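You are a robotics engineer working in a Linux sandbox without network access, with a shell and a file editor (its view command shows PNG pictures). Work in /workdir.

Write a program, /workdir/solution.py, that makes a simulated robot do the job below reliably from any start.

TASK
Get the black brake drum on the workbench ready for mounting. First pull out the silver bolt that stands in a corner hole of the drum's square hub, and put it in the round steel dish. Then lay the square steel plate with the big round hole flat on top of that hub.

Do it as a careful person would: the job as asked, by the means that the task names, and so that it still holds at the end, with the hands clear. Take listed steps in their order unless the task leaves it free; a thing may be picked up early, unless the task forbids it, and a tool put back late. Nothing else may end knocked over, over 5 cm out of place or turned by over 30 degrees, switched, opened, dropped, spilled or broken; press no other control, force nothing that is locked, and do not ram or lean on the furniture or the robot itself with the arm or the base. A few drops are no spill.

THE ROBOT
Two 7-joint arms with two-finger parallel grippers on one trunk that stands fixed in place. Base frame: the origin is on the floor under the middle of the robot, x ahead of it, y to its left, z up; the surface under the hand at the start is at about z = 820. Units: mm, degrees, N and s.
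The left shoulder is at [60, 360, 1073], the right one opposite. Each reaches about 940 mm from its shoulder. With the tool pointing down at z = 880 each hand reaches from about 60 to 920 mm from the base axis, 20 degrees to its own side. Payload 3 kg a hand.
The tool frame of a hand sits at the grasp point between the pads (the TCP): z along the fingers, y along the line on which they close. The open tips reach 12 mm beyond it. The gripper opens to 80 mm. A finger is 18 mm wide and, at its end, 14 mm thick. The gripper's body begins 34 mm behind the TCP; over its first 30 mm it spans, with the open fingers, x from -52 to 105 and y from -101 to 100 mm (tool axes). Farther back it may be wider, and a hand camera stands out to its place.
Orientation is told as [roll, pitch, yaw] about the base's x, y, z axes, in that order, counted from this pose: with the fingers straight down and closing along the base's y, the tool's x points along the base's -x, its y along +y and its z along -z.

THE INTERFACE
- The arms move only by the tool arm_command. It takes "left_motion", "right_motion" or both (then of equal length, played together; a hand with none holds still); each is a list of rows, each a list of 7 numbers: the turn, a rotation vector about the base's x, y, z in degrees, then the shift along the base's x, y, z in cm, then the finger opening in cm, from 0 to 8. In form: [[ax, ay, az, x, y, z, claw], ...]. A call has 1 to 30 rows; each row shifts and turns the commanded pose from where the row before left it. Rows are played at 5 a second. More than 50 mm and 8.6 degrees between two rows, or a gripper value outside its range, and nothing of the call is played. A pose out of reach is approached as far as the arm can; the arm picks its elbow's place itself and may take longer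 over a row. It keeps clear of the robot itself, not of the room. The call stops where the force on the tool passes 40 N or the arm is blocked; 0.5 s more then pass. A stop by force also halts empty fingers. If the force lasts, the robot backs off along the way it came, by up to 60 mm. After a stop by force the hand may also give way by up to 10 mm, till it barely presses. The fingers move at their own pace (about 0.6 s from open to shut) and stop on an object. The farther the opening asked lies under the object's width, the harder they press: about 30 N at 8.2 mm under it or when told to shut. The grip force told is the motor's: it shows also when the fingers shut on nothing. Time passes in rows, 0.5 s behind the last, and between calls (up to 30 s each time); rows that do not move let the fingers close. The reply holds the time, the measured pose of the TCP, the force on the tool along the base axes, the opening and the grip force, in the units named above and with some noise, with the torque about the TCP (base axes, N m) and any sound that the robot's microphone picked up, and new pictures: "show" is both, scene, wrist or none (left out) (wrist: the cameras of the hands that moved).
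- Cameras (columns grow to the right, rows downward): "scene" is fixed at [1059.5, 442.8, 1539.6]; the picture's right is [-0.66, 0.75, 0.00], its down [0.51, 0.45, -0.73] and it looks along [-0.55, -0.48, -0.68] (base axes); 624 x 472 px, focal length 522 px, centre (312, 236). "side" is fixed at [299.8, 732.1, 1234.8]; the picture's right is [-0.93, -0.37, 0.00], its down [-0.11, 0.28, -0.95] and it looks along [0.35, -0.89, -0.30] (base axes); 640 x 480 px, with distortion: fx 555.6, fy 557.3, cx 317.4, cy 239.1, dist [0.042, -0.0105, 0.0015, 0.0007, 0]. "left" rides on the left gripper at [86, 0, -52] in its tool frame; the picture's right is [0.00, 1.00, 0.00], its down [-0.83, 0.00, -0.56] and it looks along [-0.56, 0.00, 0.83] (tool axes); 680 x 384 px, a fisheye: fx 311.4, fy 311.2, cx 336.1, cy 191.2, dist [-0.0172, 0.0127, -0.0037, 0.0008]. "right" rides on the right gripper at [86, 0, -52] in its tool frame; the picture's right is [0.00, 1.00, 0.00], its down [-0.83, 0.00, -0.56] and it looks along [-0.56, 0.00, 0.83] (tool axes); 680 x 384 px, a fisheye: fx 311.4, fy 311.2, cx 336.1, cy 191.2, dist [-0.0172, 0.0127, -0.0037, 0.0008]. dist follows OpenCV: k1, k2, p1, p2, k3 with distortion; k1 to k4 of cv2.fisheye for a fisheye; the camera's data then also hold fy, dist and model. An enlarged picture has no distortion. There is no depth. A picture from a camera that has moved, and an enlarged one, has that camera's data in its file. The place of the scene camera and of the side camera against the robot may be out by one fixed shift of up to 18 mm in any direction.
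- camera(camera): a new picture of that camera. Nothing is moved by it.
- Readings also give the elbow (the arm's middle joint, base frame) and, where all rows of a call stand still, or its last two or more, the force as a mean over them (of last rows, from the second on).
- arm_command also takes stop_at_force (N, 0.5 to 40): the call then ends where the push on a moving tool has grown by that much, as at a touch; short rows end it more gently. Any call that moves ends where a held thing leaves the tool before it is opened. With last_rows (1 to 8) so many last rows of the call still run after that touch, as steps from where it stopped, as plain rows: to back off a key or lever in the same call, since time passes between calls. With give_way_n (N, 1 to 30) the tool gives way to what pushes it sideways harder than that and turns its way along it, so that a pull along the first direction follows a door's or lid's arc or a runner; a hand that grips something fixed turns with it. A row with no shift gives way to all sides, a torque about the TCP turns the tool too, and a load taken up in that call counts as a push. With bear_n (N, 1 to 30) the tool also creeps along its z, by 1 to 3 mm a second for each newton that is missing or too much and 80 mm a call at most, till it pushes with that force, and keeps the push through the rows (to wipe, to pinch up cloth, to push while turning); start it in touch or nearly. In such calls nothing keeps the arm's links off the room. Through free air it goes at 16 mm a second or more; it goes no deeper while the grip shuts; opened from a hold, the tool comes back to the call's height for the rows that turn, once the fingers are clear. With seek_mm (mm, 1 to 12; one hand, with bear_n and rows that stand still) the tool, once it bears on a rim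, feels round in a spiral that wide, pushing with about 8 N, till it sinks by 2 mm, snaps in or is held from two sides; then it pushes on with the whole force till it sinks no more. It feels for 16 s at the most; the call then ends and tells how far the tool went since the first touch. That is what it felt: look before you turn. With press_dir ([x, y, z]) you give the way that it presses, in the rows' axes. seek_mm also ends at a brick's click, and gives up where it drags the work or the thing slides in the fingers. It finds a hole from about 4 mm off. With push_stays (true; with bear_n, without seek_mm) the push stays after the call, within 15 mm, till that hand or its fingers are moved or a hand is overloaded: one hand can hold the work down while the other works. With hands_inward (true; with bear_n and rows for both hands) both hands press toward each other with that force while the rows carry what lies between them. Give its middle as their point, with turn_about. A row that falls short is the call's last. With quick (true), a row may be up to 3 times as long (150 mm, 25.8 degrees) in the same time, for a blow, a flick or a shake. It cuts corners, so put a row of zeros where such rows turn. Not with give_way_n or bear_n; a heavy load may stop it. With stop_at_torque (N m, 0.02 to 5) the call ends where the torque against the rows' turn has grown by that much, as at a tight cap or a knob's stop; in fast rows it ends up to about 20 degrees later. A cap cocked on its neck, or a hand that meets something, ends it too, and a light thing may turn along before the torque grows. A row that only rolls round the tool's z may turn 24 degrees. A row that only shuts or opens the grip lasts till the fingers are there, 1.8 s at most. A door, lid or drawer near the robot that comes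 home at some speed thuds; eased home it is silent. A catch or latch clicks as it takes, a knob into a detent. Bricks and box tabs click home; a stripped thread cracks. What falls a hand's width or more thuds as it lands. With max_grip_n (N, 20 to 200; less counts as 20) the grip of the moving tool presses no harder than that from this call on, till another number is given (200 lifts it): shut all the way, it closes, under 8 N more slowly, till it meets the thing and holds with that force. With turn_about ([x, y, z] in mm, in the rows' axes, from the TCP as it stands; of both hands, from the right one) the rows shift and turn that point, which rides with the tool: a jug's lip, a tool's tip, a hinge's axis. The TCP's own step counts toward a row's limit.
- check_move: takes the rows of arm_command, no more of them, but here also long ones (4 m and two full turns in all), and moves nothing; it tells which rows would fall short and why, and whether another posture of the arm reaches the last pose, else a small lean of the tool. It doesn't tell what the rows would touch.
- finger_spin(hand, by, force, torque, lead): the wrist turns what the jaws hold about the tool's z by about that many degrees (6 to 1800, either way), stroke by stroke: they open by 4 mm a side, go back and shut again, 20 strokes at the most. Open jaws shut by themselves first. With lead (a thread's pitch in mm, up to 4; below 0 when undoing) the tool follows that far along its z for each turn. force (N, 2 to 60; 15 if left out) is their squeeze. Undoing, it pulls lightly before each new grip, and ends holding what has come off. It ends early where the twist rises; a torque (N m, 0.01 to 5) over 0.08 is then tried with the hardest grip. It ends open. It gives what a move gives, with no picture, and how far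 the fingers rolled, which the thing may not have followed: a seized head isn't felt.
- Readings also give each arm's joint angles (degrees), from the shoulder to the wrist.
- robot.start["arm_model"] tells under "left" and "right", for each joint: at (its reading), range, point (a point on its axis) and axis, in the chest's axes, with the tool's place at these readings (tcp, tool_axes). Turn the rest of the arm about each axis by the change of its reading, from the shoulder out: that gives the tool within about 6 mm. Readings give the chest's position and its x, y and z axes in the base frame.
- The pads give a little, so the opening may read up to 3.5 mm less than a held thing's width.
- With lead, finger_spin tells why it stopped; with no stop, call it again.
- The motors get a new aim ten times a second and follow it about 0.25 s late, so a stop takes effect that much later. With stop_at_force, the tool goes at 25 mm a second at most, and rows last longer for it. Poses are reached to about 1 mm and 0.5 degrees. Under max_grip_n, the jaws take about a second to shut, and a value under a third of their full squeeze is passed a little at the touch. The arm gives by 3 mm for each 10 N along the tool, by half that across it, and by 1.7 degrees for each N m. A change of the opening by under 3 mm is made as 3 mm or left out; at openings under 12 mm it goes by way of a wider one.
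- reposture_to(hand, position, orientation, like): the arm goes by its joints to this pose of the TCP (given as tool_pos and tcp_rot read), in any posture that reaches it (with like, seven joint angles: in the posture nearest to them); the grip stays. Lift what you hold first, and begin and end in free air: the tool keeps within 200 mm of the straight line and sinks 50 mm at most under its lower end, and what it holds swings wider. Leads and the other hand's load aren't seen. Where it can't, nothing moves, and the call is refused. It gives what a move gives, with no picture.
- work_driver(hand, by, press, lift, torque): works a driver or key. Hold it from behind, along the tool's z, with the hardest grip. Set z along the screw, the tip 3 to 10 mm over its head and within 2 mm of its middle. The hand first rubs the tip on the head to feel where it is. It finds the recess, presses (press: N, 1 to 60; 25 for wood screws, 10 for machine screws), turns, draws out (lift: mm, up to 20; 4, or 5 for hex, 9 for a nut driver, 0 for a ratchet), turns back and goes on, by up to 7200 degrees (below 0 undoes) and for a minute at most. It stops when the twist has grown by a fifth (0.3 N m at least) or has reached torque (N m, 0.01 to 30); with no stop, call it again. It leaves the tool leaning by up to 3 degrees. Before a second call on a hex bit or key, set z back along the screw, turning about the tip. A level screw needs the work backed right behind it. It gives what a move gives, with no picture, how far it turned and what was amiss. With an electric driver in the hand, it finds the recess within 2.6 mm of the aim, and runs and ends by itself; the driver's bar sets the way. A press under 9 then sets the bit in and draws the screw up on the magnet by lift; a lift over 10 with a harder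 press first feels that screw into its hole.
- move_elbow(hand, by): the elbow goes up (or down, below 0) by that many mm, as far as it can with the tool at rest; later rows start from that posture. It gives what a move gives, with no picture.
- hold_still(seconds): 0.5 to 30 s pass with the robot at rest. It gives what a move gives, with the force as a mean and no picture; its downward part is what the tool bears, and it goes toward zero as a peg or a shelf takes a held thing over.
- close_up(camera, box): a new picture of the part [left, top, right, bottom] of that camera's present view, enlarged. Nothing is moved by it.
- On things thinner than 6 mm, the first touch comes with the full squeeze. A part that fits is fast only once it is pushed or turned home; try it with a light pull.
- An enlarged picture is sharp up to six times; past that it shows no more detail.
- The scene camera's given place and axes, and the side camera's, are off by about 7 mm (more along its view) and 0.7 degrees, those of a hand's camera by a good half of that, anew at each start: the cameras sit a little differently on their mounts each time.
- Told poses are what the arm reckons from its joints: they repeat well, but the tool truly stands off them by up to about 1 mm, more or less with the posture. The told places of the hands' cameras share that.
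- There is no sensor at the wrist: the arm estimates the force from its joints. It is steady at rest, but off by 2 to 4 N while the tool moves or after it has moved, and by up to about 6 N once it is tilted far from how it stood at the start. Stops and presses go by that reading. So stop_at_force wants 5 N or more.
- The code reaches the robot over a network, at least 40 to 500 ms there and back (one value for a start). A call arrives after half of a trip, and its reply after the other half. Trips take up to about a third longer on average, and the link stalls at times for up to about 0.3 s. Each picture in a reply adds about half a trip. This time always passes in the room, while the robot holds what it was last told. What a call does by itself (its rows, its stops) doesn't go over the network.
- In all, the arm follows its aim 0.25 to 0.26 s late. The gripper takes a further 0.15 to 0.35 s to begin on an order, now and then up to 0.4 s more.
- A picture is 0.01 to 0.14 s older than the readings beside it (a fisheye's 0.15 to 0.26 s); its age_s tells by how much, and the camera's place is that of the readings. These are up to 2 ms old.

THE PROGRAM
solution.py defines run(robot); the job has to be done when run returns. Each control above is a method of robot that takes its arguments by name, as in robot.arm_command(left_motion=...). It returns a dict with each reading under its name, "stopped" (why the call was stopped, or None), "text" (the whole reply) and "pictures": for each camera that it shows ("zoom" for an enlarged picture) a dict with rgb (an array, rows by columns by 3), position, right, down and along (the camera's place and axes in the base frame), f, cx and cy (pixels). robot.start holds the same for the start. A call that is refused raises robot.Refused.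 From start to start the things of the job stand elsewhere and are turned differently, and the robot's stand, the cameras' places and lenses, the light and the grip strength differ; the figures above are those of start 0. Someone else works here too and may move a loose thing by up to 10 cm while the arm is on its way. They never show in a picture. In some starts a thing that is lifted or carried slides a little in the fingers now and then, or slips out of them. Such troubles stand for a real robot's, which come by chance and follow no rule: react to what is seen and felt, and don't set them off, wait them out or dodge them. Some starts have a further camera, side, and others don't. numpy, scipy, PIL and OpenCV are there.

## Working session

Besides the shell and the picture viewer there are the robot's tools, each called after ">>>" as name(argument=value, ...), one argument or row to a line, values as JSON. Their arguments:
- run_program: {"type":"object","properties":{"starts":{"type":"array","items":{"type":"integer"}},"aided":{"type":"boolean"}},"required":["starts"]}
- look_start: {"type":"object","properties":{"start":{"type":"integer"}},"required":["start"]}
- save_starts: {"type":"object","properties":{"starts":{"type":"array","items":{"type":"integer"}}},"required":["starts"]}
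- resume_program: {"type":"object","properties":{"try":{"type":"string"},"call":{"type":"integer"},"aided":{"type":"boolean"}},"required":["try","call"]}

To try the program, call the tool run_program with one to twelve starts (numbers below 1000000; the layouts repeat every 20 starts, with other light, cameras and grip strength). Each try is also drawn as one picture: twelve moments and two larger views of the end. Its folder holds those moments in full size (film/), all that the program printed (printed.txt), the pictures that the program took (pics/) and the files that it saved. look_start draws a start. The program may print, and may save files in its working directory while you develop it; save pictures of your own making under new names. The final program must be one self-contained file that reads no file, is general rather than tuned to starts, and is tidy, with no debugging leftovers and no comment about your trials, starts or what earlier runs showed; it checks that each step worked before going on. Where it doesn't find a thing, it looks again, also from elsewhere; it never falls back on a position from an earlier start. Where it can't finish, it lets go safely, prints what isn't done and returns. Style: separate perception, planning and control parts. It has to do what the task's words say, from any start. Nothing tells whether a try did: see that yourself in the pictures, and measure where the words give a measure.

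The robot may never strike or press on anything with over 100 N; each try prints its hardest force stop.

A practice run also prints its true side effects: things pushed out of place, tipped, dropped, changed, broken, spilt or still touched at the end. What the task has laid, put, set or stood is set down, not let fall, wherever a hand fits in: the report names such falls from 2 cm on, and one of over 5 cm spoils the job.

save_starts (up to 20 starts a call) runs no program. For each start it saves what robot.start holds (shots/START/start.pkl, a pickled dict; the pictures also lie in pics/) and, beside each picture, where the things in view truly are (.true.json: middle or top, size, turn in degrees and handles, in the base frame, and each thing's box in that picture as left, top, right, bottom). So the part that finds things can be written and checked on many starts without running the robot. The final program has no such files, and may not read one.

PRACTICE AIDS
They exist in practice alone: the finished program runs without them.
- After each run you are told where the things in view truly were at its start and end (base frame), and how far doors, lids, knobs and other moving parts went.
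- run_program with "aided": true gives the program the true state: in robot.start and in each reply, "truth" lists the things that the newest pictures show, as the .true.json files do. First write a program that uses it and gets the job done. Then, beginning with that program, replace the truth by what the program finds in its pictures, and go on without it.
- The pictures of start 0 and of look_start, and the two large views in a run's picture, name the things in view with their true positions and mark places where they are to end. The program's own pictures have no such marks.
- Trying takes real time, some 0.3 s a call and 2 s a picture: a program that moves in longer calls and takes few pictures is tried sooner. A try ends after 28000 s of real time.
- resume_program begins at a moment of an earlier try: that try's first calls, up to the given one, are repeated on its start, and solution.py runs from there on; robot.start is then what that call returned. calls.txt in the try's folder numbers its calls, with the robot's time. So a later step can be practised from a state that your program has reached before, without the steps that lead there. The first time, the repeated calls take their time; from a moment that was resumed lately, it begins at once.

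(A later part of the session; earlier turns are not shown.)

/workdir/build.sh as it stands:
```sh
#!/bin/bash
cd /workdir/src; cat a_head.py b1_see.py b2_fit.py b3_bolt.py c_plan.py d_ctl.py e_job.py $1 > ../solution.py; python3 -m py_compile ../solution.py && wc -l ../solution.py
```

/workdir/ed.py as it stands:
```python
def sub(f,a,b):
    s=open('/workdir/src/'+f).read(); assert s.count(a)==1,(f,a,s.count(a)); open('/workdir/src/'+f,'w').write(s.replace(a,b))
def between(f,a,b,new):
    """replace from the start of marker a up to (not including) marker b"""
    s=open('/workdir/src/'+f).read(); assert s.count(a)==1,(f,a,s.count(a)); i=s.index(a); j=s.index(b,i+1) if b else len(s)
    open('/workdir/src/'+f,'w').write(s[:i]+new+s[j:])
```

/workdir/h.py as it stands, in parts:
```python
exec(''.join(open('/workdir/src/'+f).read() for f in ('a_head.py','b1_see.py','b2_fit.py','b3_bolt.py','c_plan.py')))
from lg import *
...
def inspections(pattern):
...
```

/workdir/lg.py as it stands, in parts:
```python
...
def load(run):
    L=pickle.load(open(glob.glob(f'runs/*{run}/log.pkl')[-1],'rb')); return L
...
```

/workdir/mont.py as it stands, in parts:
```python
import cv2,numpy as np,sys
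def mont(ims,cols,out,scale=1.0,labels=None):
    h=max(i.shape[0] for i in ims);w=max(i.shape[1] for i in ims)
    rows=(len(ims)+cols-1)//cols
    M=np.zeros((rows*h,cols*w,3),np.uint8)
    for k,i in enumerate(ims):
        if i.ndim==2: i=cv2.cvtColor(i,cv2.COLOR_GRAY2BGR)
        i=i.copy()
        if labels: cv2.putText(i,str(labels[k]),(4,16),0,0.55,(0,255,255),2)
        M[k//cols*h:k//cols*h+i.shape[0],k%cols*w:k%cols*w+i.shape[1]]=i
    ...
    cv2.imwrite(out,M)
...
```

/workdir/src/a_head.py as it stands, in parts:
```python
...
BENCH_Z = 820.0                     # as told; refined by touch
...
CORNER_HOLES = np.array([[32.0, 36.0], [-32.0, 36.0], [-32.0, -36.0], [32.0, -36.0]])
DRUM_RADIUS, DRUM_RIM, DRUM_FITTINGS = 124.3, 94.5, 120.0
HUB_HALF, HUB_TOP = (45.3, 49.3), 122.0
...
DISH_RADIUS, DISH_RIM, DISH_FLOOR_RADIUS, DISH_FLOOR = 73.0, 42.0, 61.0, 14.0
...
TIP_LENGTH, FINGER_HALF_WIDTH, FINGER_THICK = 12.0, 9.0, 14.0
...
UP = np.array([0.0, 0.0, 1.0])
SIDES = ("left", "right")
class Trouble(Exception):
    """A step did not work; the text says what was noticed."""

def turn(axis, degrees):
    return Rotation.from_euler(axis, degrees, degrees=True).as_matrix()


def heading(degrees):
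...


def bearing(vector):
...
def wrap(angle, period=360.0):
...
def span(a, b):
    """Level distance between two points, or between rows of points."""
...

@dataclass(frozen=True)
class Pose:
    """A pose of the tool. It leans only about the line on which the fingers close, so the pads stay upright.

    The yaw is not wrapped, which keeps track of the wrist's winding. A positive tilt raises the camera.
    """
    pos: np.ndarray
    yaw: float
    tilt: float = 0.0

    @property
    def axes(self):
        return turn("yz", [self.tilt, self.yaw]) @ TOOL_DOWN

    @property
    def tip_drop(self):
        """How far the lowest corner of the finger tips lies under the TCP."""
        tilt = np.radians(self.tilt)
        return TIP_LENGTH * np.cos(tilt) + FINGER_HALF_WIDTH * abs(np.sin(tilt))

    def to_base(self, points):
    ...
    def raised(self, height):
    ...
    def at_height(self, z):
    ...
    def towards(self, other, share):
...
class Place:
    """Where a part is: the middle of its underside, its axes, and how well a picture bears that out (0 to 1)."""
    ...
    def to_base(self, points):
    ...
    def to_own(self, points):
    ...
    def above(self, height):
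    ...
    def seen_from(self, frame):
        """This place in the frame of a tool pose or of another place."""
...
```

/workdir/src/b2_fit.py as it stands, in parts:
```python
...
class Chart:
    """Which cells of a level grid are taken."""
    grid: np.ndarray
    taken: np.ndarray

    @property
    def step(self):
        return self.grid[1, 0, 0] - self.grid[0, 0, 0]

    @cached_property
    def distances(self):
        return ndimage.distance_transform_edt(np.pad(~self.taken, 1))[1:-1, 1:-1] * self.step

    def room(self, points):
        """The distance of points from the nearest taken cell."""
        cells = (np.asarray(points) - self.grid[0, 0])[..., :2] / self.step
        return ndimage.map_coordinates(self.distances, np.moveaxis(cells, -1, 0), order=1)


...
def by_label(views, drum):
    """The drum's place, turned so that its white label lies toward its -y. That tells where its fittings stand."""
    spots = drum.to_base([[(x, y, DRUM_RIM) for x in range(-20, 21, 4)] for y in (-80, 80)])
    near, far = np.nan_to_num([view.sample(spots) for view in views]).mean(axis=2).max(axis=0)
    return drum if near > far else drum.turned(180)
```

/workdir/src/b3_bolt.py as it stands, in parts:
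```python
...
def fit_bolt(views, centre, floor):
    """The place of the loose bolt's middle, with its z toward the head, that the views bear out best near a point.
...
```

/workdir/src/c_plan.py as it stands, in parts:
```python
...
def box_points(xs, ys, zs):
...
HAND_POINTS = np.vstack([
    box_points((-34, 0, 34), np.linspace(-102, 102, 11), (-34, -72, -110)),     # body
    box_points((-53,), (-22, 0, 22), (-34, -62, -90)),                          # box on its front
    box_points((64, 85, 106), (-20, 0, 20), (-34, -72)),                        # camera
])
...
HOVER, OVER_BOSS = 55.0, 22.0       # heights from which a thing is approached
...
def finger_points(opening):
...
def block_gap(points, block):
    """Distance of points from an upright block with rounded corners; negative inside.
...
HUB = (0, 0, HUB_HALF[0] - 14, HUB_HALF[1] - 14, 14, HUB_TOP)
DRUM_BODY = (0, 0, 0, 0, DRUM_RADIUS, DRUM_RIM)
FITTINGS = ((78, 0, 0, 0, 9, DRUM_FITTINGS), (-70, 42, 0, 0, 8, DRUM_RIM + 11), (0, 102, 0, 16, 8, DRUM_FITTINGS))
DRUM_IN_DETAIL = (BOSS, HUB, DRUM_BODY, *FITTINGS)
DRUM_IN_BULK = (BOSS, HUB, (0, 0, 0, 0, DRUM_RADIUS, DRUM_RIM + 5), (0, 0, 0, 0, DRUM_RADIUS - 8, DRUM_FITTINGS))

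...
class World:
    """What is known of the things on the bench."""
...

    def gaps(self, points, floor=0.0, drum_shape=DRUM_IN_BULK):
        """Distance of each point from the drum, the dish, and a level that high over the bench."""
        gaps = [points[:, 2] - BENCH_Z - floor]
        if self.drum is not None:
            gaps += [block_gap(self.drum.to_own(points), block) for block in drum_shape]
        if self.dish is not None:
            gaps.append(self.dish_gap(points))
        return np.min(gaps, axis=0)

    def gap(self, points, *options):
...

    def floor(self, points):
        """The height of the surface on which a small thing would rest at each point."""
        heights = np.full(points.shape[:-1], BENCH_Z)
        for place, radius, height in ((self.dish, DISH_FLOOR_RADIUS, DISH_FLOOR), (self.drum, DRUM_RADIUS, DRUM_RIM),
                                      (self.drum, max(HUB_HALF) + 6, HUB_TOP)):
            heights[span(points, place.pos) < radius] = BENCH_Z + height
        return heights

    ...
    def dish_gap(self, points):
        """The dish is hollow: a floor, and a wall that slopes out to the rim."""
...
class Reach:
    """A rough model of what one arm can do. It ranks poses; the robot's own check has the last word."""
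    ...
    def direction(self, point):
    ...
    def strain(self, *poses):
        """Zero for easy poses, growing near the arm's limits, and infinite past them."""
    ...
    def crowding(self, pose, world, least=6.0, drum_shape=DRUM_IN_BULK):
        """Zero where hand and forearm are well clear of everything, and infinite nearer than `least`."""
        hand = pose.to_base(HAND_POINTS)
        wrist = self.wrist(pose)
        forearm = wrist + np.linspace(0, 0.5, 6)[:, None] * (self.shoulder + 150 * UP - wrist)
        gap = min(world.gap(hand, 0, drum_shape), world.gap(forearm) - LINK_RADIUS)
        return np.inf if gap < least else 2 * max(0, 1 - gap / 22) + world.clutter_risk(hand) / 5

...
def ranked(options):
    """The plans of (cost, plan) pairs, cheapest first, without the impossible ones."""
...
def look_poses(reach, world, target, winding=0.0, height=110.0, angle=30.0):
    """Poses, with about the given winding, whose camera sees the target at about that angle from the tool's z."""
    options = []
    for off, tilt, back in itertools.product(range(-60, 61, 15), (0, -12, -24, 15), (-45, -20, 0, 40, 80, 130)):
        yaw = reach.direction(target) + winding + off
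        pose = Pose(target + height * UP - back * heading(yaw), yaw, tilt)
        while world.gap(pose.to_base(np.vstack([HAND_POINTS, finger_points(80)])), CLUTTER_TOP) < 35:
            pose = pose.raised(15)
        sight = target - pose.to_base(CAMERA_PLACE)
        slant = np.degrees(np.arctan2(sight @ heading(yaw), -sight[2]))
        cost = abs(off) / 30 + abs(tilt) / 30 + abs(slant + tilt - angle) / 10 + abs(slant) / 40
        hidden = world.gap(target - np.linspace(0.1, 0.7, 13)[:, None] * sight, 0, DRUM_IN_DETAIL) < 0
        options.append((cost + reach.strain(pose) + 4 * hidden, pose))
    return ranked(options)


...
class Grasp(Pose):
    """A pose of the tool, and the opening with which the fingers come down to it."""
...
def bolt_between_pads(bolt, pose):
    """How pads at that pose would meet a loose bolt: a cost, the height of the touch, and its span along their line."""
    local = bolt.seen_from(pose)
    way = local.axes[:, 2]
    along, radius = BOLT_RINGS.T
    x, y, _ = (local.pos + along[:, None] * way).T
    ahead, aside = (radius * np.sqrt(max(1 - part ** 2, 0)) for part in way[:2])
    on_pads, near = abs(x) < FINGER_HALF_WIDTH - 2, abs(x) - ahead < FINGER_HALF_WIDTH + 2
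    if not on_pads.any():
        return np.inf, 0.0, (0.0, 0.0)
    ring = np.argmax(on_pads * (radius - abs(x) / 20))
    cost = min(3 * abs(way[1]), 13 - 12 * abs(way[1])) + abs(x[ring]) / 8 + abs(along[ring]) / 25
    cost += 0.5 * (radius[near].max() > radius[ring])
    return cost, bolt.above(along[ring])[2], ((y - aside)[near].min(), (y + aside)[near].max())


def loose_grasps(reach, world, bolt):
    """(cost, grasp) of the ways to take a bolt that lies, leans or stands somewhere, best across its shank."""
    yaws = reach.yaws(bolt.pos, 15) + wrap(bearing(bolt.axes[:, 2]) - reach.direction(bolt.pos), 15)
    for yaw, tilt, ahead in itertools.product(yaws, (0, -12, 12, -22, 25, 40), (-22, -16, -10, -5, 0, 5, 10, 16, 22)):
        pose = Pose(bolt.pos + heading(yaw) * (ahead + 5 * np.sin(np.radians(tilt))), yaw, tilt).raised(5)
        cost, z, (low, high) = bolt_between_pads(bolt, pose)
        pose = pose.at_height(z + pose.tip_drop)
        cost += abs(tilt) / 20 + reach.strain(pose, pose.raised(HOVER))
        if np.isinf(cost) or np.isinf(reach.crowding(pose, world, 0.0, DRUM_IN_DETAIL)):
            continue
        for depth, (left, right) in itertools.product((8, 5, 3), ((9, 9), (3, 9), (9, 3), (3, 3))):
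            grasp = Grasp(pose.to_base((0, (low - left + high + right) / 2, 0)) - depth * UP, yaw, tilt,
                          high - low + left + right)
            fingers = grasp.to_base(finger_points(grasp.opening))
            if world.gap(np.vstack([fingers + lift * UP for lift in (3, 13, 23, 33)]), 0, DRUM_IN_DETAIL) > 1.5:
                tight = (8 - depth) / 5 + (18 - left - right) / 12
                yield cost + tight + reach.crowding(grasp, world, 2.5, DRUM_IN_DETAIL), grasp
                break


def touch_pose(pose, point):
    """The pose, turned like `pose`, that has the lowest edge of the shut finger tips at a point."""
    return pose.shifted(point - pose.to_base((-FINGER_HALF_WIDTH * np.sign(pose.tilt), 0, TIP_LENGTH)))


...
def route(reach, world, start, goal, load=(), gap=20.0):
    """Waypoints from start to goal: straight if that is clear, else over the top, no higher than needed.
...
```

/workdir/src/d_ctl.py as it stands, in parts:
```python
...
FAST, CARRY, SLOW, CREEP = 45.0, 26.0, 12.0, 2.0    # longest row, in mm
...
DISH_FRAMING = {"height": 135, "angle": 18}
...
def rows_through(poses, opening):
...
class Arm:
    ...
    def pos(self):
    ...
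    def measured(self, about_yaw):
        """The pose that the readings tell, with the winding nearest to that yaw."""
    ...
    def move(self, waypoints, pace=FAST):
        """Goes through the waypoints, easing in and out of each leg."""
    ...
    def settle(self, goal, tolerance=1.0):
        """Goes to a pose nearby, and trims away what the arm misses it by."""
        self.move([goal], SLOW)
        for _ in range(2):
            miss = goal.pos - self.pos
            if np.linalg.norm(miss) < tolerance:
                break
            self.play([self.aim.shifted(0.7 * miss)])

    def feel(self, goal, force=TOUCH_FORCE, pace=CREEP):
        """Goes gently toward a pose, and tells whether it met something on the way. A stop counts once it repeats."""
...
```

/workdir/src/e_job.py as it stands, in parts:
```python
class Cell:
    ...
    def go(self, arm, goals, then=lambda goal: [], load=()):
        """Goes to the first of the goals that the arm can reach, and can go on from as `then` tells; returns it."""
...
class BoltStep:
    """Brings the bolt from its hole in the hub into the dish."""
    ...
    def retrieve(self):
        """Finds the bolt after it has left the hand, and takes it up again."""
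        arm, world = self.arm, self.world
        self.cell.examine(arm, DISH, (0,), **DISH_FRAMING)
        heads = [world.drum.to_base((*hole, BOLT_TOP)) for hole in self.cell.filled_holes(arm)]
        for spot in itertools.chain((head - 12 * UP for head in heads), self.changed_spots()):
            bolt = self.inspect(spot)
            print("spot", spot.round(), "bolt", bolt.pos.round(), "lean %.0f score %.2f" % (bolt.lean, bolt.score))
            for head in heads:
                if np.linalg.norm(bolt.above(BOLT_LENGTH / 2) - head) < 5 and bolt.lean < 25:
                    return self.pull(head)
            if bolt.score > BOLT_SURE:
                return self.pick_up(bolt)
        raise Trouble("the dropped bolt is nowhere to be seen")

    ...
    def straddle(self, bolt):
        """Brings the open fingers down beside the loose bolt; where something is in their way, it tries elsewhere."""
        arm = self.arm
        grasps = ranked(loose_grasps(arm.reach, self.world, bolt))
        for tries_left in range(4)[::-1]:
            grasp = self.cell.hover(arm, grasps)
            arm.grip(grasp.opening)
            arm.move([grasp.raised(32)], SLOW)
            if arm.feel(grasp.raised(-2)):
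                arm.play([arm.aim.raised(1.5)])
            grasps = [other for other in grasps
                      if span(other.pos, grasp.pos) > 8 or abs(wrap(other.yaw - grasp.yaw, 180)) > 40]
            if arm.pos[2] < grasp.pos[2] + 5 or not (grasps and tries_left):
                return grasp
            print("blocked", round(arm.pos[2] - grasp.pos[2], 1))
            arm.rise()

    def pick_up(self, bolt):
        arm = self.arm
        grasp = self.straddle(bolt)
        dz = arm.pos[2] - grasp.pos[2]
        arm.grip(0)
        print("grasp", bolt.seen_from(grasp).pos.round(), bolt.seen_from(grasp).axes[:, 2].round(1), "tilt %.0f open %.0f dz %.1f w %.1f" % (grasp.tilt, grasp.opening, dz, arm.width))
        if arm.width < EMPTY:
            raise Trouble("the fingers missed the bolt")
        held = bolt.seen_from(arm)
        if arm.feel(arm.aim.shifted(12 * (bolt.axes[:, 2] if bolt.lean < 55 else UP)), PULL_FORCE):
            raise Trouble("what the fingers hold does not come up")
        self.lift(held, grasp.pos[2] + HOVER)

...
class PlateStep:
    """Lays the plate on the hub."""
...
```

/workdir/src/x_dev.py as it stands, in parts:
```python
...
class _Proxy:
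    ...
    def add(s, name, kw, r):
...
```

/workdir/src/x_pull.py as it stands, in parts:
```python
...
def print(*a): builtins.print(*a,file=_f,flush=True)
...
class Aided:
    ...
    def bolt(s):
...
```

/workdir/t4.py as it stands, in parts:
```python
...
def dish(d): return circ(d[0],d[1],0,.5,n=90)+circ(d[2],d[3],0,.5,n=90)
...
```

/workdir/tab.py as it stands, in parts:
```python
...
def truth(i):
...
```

View /workdir/v/m.png

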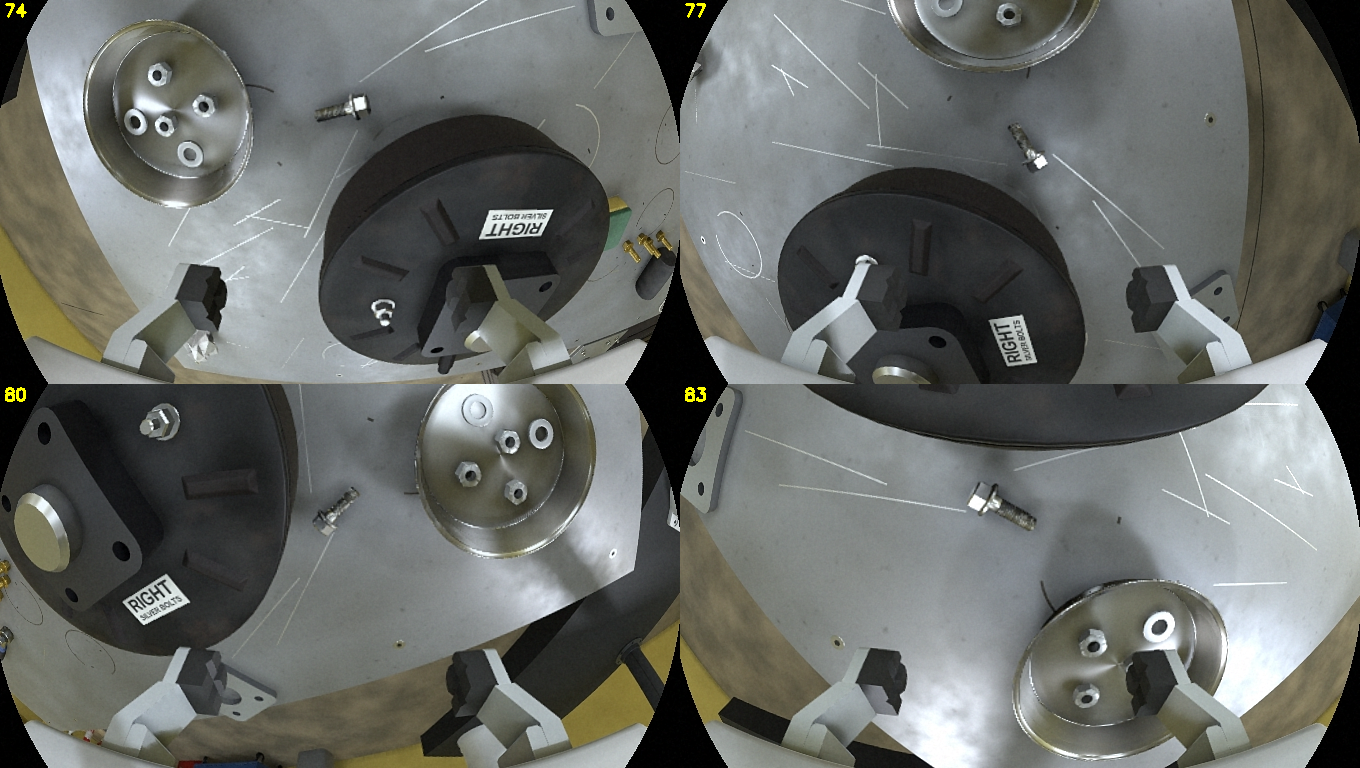

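```bash
cd /workdir && python3 - <<'E'
from ed import *
sub('a_head.py','DRUM_RADIUS, DRUM_RIM, DRUM_FITTINGS = 124.3, 94.5, 120.0','DRUM_RADIUS, DRUM_RIM, DRUM_FACE, DRUM_FITTINGS = 124.3, 94.5, 98.0, 120.0')
sub('c_plan.py','(self.drum, DRUM_RADIUS, DRUM_RIM),','(self.drum, DRUM_RADIUS, DRUM_FACE),')
sub('c_plan.py','DRUM_BODY = (0, 0, 0, 0, DRUM_RADIUS, DRUM_RIM)','DRUM_BODY = (0, 0, 0, 0, DRUM_RADIUS, DRUM_FACE)')
sub('c_plan.py','(0, 0, 0, 0, DRUM_RADIUS, DRUM_RIM + 5),','DRUM_BODY,')
sub('c_plan.py','(-70, 42, 0, 0, 8, DRUM_RIM + 11)','(-70, 42, 0, 0, 8, DRUM_FACE + 8)')
sub('b2_fit.py','[[(x, y, DRUM_RIM) for','[[(x, y, DRUM_FACE) for')
E
cat > t14.py <<'E'
from h import *
import tab,pickle
exec(open('t14_new.py').read())
rng=np.random.default_rng(0)
from collections import defaultdict
res=defaultdict(list); t0=time.time()
for s in range(0,20):
    st=pickle.load(open(f'shots/{s}/start.pkl','rb')); T=tab.truth(s)
    d=[t for t in T if 'drum' in t['name']][0]; ds=[t for t in T if 'dish' in t['name']][0]
    W=World(Place(np.array([*d['centre'][:2],820.]),turn('z',d['yaw'])),Place(np.array([*ds['centre'][:2],820.])))
    R=[Reach(x,st) for x in SIDES]
    r=min(R,key=lambda r:max(span(r.shoulder,W.drum.pos)+30,span(r.shoulder,W.dish.pos)))
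    for rad in (135,145,155,165,175):
        for k in range(1):
            while True:
                p=W.drum.pos+rad*heading(bearing(W.dish.pos-W.drum.pos)+rng.normal(0,22))+8*UP
                b=Place(p,turn('yz',[79,rng.uniform(0,360)]))
                P=b.to_base([(0,0,a) for a in(-20,10,20)])
                if span(P,W.drum.pos).min()>122 and span(P,W.dish.pos).min()>68: break
            o=ranked(loose_grasps(r,W,b)) ; n=ranked(new_grasps(r,W,b))
            res[rad].append((bool(o),bool(n)))
for rad in res: print(rad,np.mean(res[rad],axis=0))
print(time.time()-t0)
E
cat > t14_new.py <<'E'
def new_grasps(reach, world, bolt):
    yaws = reach.yaws(bolt.pos, 10) + wrap(bearing(bolt.axes[:, 2]) - reach.direction(bolt.pos), 10)
    for yaw, tilt, ahead in itertools.product(yaws, (0, -7, -14, -21, 12, 25, 38), range(-25, 26, 5)):
        pose = Pose(bolt.pos + heading(yaw) * (ahead + 5 * np.sin(np.radians(tilt))), yaw, tilt).raised(5)
        cost, z, (low, high) = bolt_between_pads(bolt, pose)
        pose = pose.at_height(z + pose.tip_drop)
        cost += abs(tilt) / 20 + reach.strain(pose, pose.raised(HOVER))
        if np.isinf(cost) or world.gap(pose.to_base(HAND_POINTS), 0, DRUM_IN_DETAIL) < -25:
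            continue
        wide = 80 - 3 - (high - low)
        for depth, (left, right) in itertools.product((8, 5, 3), ((9, 9), (3, 9), (9, 3), (3, 3), (3, wide), (wide, 3))):
            grasp = Grasp(pose.to_base((0, (low - left + high + right) / 2, 0)) - depth * UP, yaw, tilt,
                          high - low + left + right)
            if world.gap(grasp.to_base(HAND_POINTS), 0, DRUM_IN_DETAIL) < 2.5: continue
            fingers = grasp.to_base(finger_points(grasp.opening))
            if world.gap(np.vstack([fingers + lift * UP for lift in (3, 13, 23, 33)]), 0, DRUM_IN_DETAIL) > 1.5:
                tight = (8 - depth) / 5 + (abs(9 - left) + abs(9 - right)) / 12
                c = cost + tight + reach.crowding(grasp, world, 2.5, DRUM_IN_DETAIL)
                yield c, grasp
                if np.isfinite(c) and FIRST: return
                break
FIRST=True
E
timeout 560 python3 t14.py
```

```text
135 [0.   0.05]
145 [0.3 0.8]
155 [0.75 1.  ]
165 [0.8  0.95]
175 [1. 1.]
93.61525988578796
```

```bash
cd /workdir && python3 - <<'E'
from ed import *
between('c_plan.py','    def gaps(self, points','    def floor(self','''    def gap(self, points, floor=0.0, drum_shape=DRUM_IN_BULK, hollow_dish=False):
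        """The least distance of the points from the drum, the dish, and a level that high over the bench."""
        gaps = [points[:, 2] - BENCH_Z - floor]
        if self.drum is not None:
            on_drum = self.drum.to_own(points)
            gaps += [block_gap(on_drum, block) for block in drum_shape]
        if self.dish is not None:
            gaps.append(self.dish_gap(points) if hollow_dish else block_gap(points - self.dish.pos, DISH_IN_BULK))
        return float(np.min(gaps))

''')
sub('c_plan.py','''

@dataclass
class World:''','''DISH_IN_BULK = (0, 0, 0, 0, DISH_RADIUS + 2, DISH_RIM)


@dataclass
class World:''')
sub('c_plan.py','[:, None] * sight, 0, DRUM_IN_DETAIL) < 0','[:, None] * sight, 0, DRUM_IN_DETAIL, True) < 0')
between('c_plan.py','def loose_grasps','def touch_pose','''def straddles(pose, low, high):
    """(cost, grasp) of the ways, best first, to have the fingers round a span of their line.

    Close to a wall, one finger of the wide open hand can rake a thing in.
    """
    wide = 77 - (high - low)
    for depth, (left, right) in itertools.product((8, 5, 3), ((9, 9), (3, 9), (9, 3), (3, 3), (3, wide), (wide, 3))):
        middle = pose.to_base((0, (low - left + high + right) / 2, 0)) - depth * UP
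        cost = (8 - depth) / 5 + (abs(9 - left) + abs(9 - right)) / 12
        yield cost, Grasp(middle, pose.yaw, pose.tilt, high - low + left + right)


def loose_grasps(reach, world, bolt):
    """(cost, grasp) of the ways to take a bolt that lies, leans or stands somewhere, best across its shank."""
    def has_room(grasp):
        fingers = np.vstack([grasp.raised(lift).to_base(finger_points(grasp.opening)) for lift in (3, 13, 23, 33)])
        return (world.gap(grasp.to_base(HAND_POINTS), 0, DRUM_IN_DETAIL) > 2.5
                and world.gap(fingers, 0, DRUM_IN_DETAIL, True) > 1.5)

    yaws = reach.yaws(bolt.pos, 10) + wrap(bearing(bolt.axes[:, 2]) - reach.direction(bolt.pos), 10)
    for yaw, tilt, ahead in itertools.product(yaws, (0, -7, -14, -21, 12, 25, 38), range(-25, 26, 5)):
        pose = Pose(bolt.pos + heading(yaw) * (ahead + 5 * np.sin(np.radians(tilt))), yaw, tilt).raised(5)
        cost, z, (low, high) = bolt_between_pads(bolt, pose)
        pose = pose.at_height(z + pose.tip_drop)
        cost += abs(tilt) / 20 + reach.strain(pose, pose.raised(HOVER))
        if np.isfinite(cost) and world.gap(pose.to_base(HAND_POINTS), 0, DRUM_IN_DETAIL) > -20:
            for more, grasp in straddles(pose, low, high):
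                if has_room(grasp):
                    yield cost + more + reach.crowding(grasp, world, 2.5, DRUM_IN_DETAIL), grasp
                    break


''')
sub('a_head.py','''    @property
    def axes(self):
        return turn("yz"''','''    @cached_property
    def axes(self):
        return turn("yz"''')
sub('a_head.py','''def turn(axis, degrees):
    return Rotation.from_euler(axis, degrees, degrees=True).as_matrix()
''','''def turn(axis, degrees):
    return Rotation.from_euler(axis, degrees, degrees=True).as_matrix()
''')
E
grep -n "gaps(" src/[a-e]*.py
cat > t15.py <<'E'
from h import *
import itertools
for pat in sys.argv[1:]:
  seen=set()
  for run,i,L,side,V,spot,T,W in inspections(pat):
    if (run,tuple(T[0])) in seen: continue
    seen.add((run,tuple(T[0])))
    b=fit_bolt(V,spot,W.floor); t=time.time()
    o=sorted([x for x in loose_grasps(Reach(side,L[0][2]),W,b) if np.isfinite(x[0])],key=lambda x:x[0])
    print(run,i,len(o),'%.1fs'%(time.time()-t),*['| %.1f y%.0f t%.0f o%.0f %s %s'%(c,g.yaw,g.tilt,g.opening,b.seen_from(g).pos.round(),b.seen_from(g).axes[:,2].round(1)) for c,g in o[:2]])
E
python3 t15.py '018*'
```

```text
018_0 84 1073 6.6s | 0.5 y-202 t0 o28 [-5.  0.  4.] [-1.  0. -0.] | 0.5 y-22 t0 o28 [ 5. -0.  4.] [ 1. -0. -0.]
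018_0 133 929 8.8s | 1.3 y-198 t0 o22 [-5. -3.  3.] [-1.  -0.  -0.2] | 1.3 y-18 t0 o22 [5. 3. 3.] [ 1.  -0.  -0.2]
018_11 85 341 7.5s | 3.0 y27 t0 o61 [-0. -0.  6.] [-0.   1.  -0.2] | 3.0 y27 t12 o61 [-0. -0.  7.] [ 0.   1.  -0.2]
018_2 83 0 2.0s
018_3 83 85 1.5s | 4.3 y73 t-21 o39 [-8. -2. 12.] [ 0.8  0.2 -0.5] | 4.4 y73 t-21 o39 [-13.  -2.  14.] [ 0.8  0.2 -0.5]
018_4 83 841 6.4s | 1.6 y0 t12 o28 [5. 0. 6.] [1. 0. 0.] | 1.7 y0 t12 o39 [-0. -0.  6.] [1. 0. 0.]
018_6 84 1236 6.2s | 0.7 y-162 t0 o39 [10. -0.  6.] [-1.   0.  -0.2] | 0.7 y18 t0 o39 [-10.   0.   6.] [ 1.  -0.  -0.2]
018_8 68 331 2.5s | 0.9 y20 t-7 o39 [ 1. -0. 14.] [-0.1  0.  -1. ] | 0.9 y30 t-7 o39 [ 1.  0. 14.] [-0.1 -0.  -1. ]
018_8 121 27 2.5s | 3.9 y200 t38 o39 [-17.  -0.  10.] [ 0.6  0.  -0.8] | 3.9 y200 t38 o39 [-12.  -0.  12.] [ 0.6  0.  -0.8]
018_9 83 982 6.8s | 2.9 y-17 t12 o61 [-0.  0.  7.] [ 0.2 -1.  -0.1] | 2.9 y-17 t0 o61 [0. 0. 6.] [ 0.2 -1.  -0.2]
```

```bash
cd /workdir && cat > t16.py <<'E'
from h import *
for run,i,L,side,V,spot,T,W in inspections('018_start2'):
    bolt=fit_bolt(V,spot,W.floor); reach=Reach(side,L[0][2]); world=W
    print(bolt.pos,bolt.axes[:,2],[span(bolt.above(a),W.drum.pos).round() for a in(-20,0,20)])
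    yaws = reach.yaws(bolt.pos, 10) + wrap(bearing(bolt.axes[:, 2]) - reach.direction(bolt.pos), 10)
    R=[]
    for yaw, tilt, ahead in itertools.product(yaws, (0, -4,-7, -14, -21, 12, 25, 38), range(-25, 26, 5)):
        pose = Pose(bolt.pos + heading(yaw) * (ahead + 5 * np.sin(np.radians(tilt))), yaw, tilt).raised(5)
        cost, z, (low, high) = bolt_between_pads(bolt, pose)
        pose = pose.at_height(z + pose.tip_drop)
        if np.isinf(cost): continue
        pre=world.gap(pose.to_base(HAND_POINTS), 0, DRUM_IN_DETAIL)
        if pre<-45: continue
        for more,g in straddles(pose,low,high):
            H=g.to_base(HAND_POINTS)
            R.append((world.gap(H,0,DRUM_IN_DETAIL),pre,yaw,tilt,ahead,g.opening,cost,more,block_gap(H-W.dish.pos,DISH_IN_BULK).min()))
    for r in sorted(R)[::-1][:8]: print(np.round(r,1).tolist())
    break
E
python3 t16.py
```

```text
[602. -92. 828.] [0.44709336 0.87747013 0.17364818] [np.float64(165.0), np.float64(155.0), np.float64(147.0)]
[0.9, -6.8, 203.0, 38.0, -15.0, 80.0, 2.9, 5.3, 5.1]
[0.9, -6.8, 203.0, 38.0, -15.0, 80.0, 2.9, 4.9, 5.1]
[0.2, -8.0, 23.0, 0.0, -20.0, 80.0, 3.3, 5.9, 5.4]
[0.2, -8.0, 23.0, 0.0, -20.0, 80.0, 3.3, 5.5, 3.4]
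[0.2, -8.0, 23.0, 0.0, -20.0, 80.0, 3.3, 4.9, 0.4]
[-1.1, -6.8, 203.0, 38.0, -10.0, 80.0, 2.4, 4.9, -1.1]
[-1.1, -6.8, 203.0, 38.0, -10.0, 80.0, 2.4, 4.5, -1.1]
[-1.4, -4.3, -17.0, -21.0, -5.0, 80.0, 2.6, 3.6, -1.4]
```

```bash
cd /workdir && python3 - <<'E'
from ed import *
sub('c_plan.py','DRUM_IN_DETAIL) > 2.5\n','DRUM_IN_DETAIL) > 1\n')
sub('c_plan.py','reach.crowding(grasp, world, 2.5, DRUM_IN_DETAIL), grasp','reach.crowding(grasp, world, 1.0, DRUM_IN_DETAIL), grasp')
sub('c_plan.py','range(-25, 26, 5)):','range(-28, 29, 4)):')
sub('c_plan.py','abs(x) < FINGER_HALF_WIDTH - 2, abs(x)','abs(x) < FINGER_HALF_WIDTH - 1, abs(x)')
sub('c_plan.py','box_points((-53,), (-22, 0, 22)','box_points((-52,), (-22, 0, 22)')
sub('c_plan.py','2 * max(0, 1 - gap / 22) + world','2 * max(0, 1 - gap / 22) + max(0, 4 - gap) + world')
sub('e_job.py','''            arm.move([grasp.raised(32)], SLOW)
            if arm.feel(grasp.raised(-2)):''','''            if arm.feel(grasp.raised(-2)):''')
s=open('t14.py').read()
s=s.replace("o=ranked(loose_grasps(r,W,b)) ; n=ranked(new_grasps(r,W,b))","o=any(np.isfinite(c) for c,g in loose_grasps(r,W,b)); n=o or any(np.isfinite(c) for c,g in loose_grasps(R[1-R.index(r)],W,b))").replace('range(1):','range(2):')
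open('t14.py','w').write(s)
E
timeout 560 python3 t14.py; python3 t15.py 018_start2
```

```text
135 [0.325 0.325]
145 [0.825 0.85 ]
155 [0.9 0.9]
165 [0.975 0.975]
175 [1. 1.]
148.9178192615509
018_2 83 1 2.4s | 13.7 y23 t0 o80 [-20. -20.   3.] [-0.8  0.6 -0.2]
```

```bash
cd /workdir && cat > src/x_drop.py <<'E'

_lay = BoltStep.lay_in_dish
ATTEMPTS = 12
def _drop(self):
    n = getattr(self, 'dropped', 0)
    if n >= 3:
        return _lay(self)
    self.dropped = n + 1
    arm, world = self.arm, self.world
    if n == 0:
        self.top = arm.aim
        self.rng = np.random.default_rng(int(abs(self.cell.robot.start['left_tool_pos'][0] * 10 + world.dish.pos[0] * 1000)))
    else:
        self.cell.go(arm, [self.top])
    goal = look_poses(arm.reach, world, world.dish.above(DISH_FLOOR), 0, **DISH_FRAMING)[0]
    path = [arm.aim] + route(arm.reach, world, arm.aim, goal)
    k = int(np.argmax([span(a.pos, b.pos) for a, b in zip(path, path[1:])]))
    arm.move(path[1:k + 1], CARRY)
    s = np.linspace(0, 1, 20)[1:]
    poses = [path[k].towards(path[k + 1], x) for x in s * s * (3 - 2 * s)]
    rows = rows_through([arm.aim, *poses], 0)
    j = int(self.rng.integers(0, 15))
    for r in rows[j:]: r[6] = min(arm.width / 10 + 2, 8)
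    arm.reading = arm.robot.arm_command(**{arm.side + '_motion': rows})
    arm.aim = arm.measured(poses[-1].yaw) if arm.reading['stopped'] else poses[-1]
    arm.holds = None
    raise Trouble('drop %d' % j)
BoltStep.lay_in_dish = _drop
PlateStep.attempt = lambda self: None
E
python3 - <<'E'
from ed import *
sub('e_job.py','print("spot", spot.round(), "bolt", bolt.pos.round(), "lean %.0f score %.2f" % (bolt.lean, bolt.score))','print("spot", spot.round().astype(int), "r%.0f l%.0f s%.2f" % (span(bolt.pos, world.drum.pos), bolt.lean, bolt.score))')
sub('e_job.py','print("grasp", bolt.seen_from(grasp).pos.round(), bolt.seen_from(grasp).axes[:, 2].round(1), "tilt','print("grasp tilt')
E
./build.sh "x_drop.py x_dev.py"
```

```text
1763 ../solution.py
```

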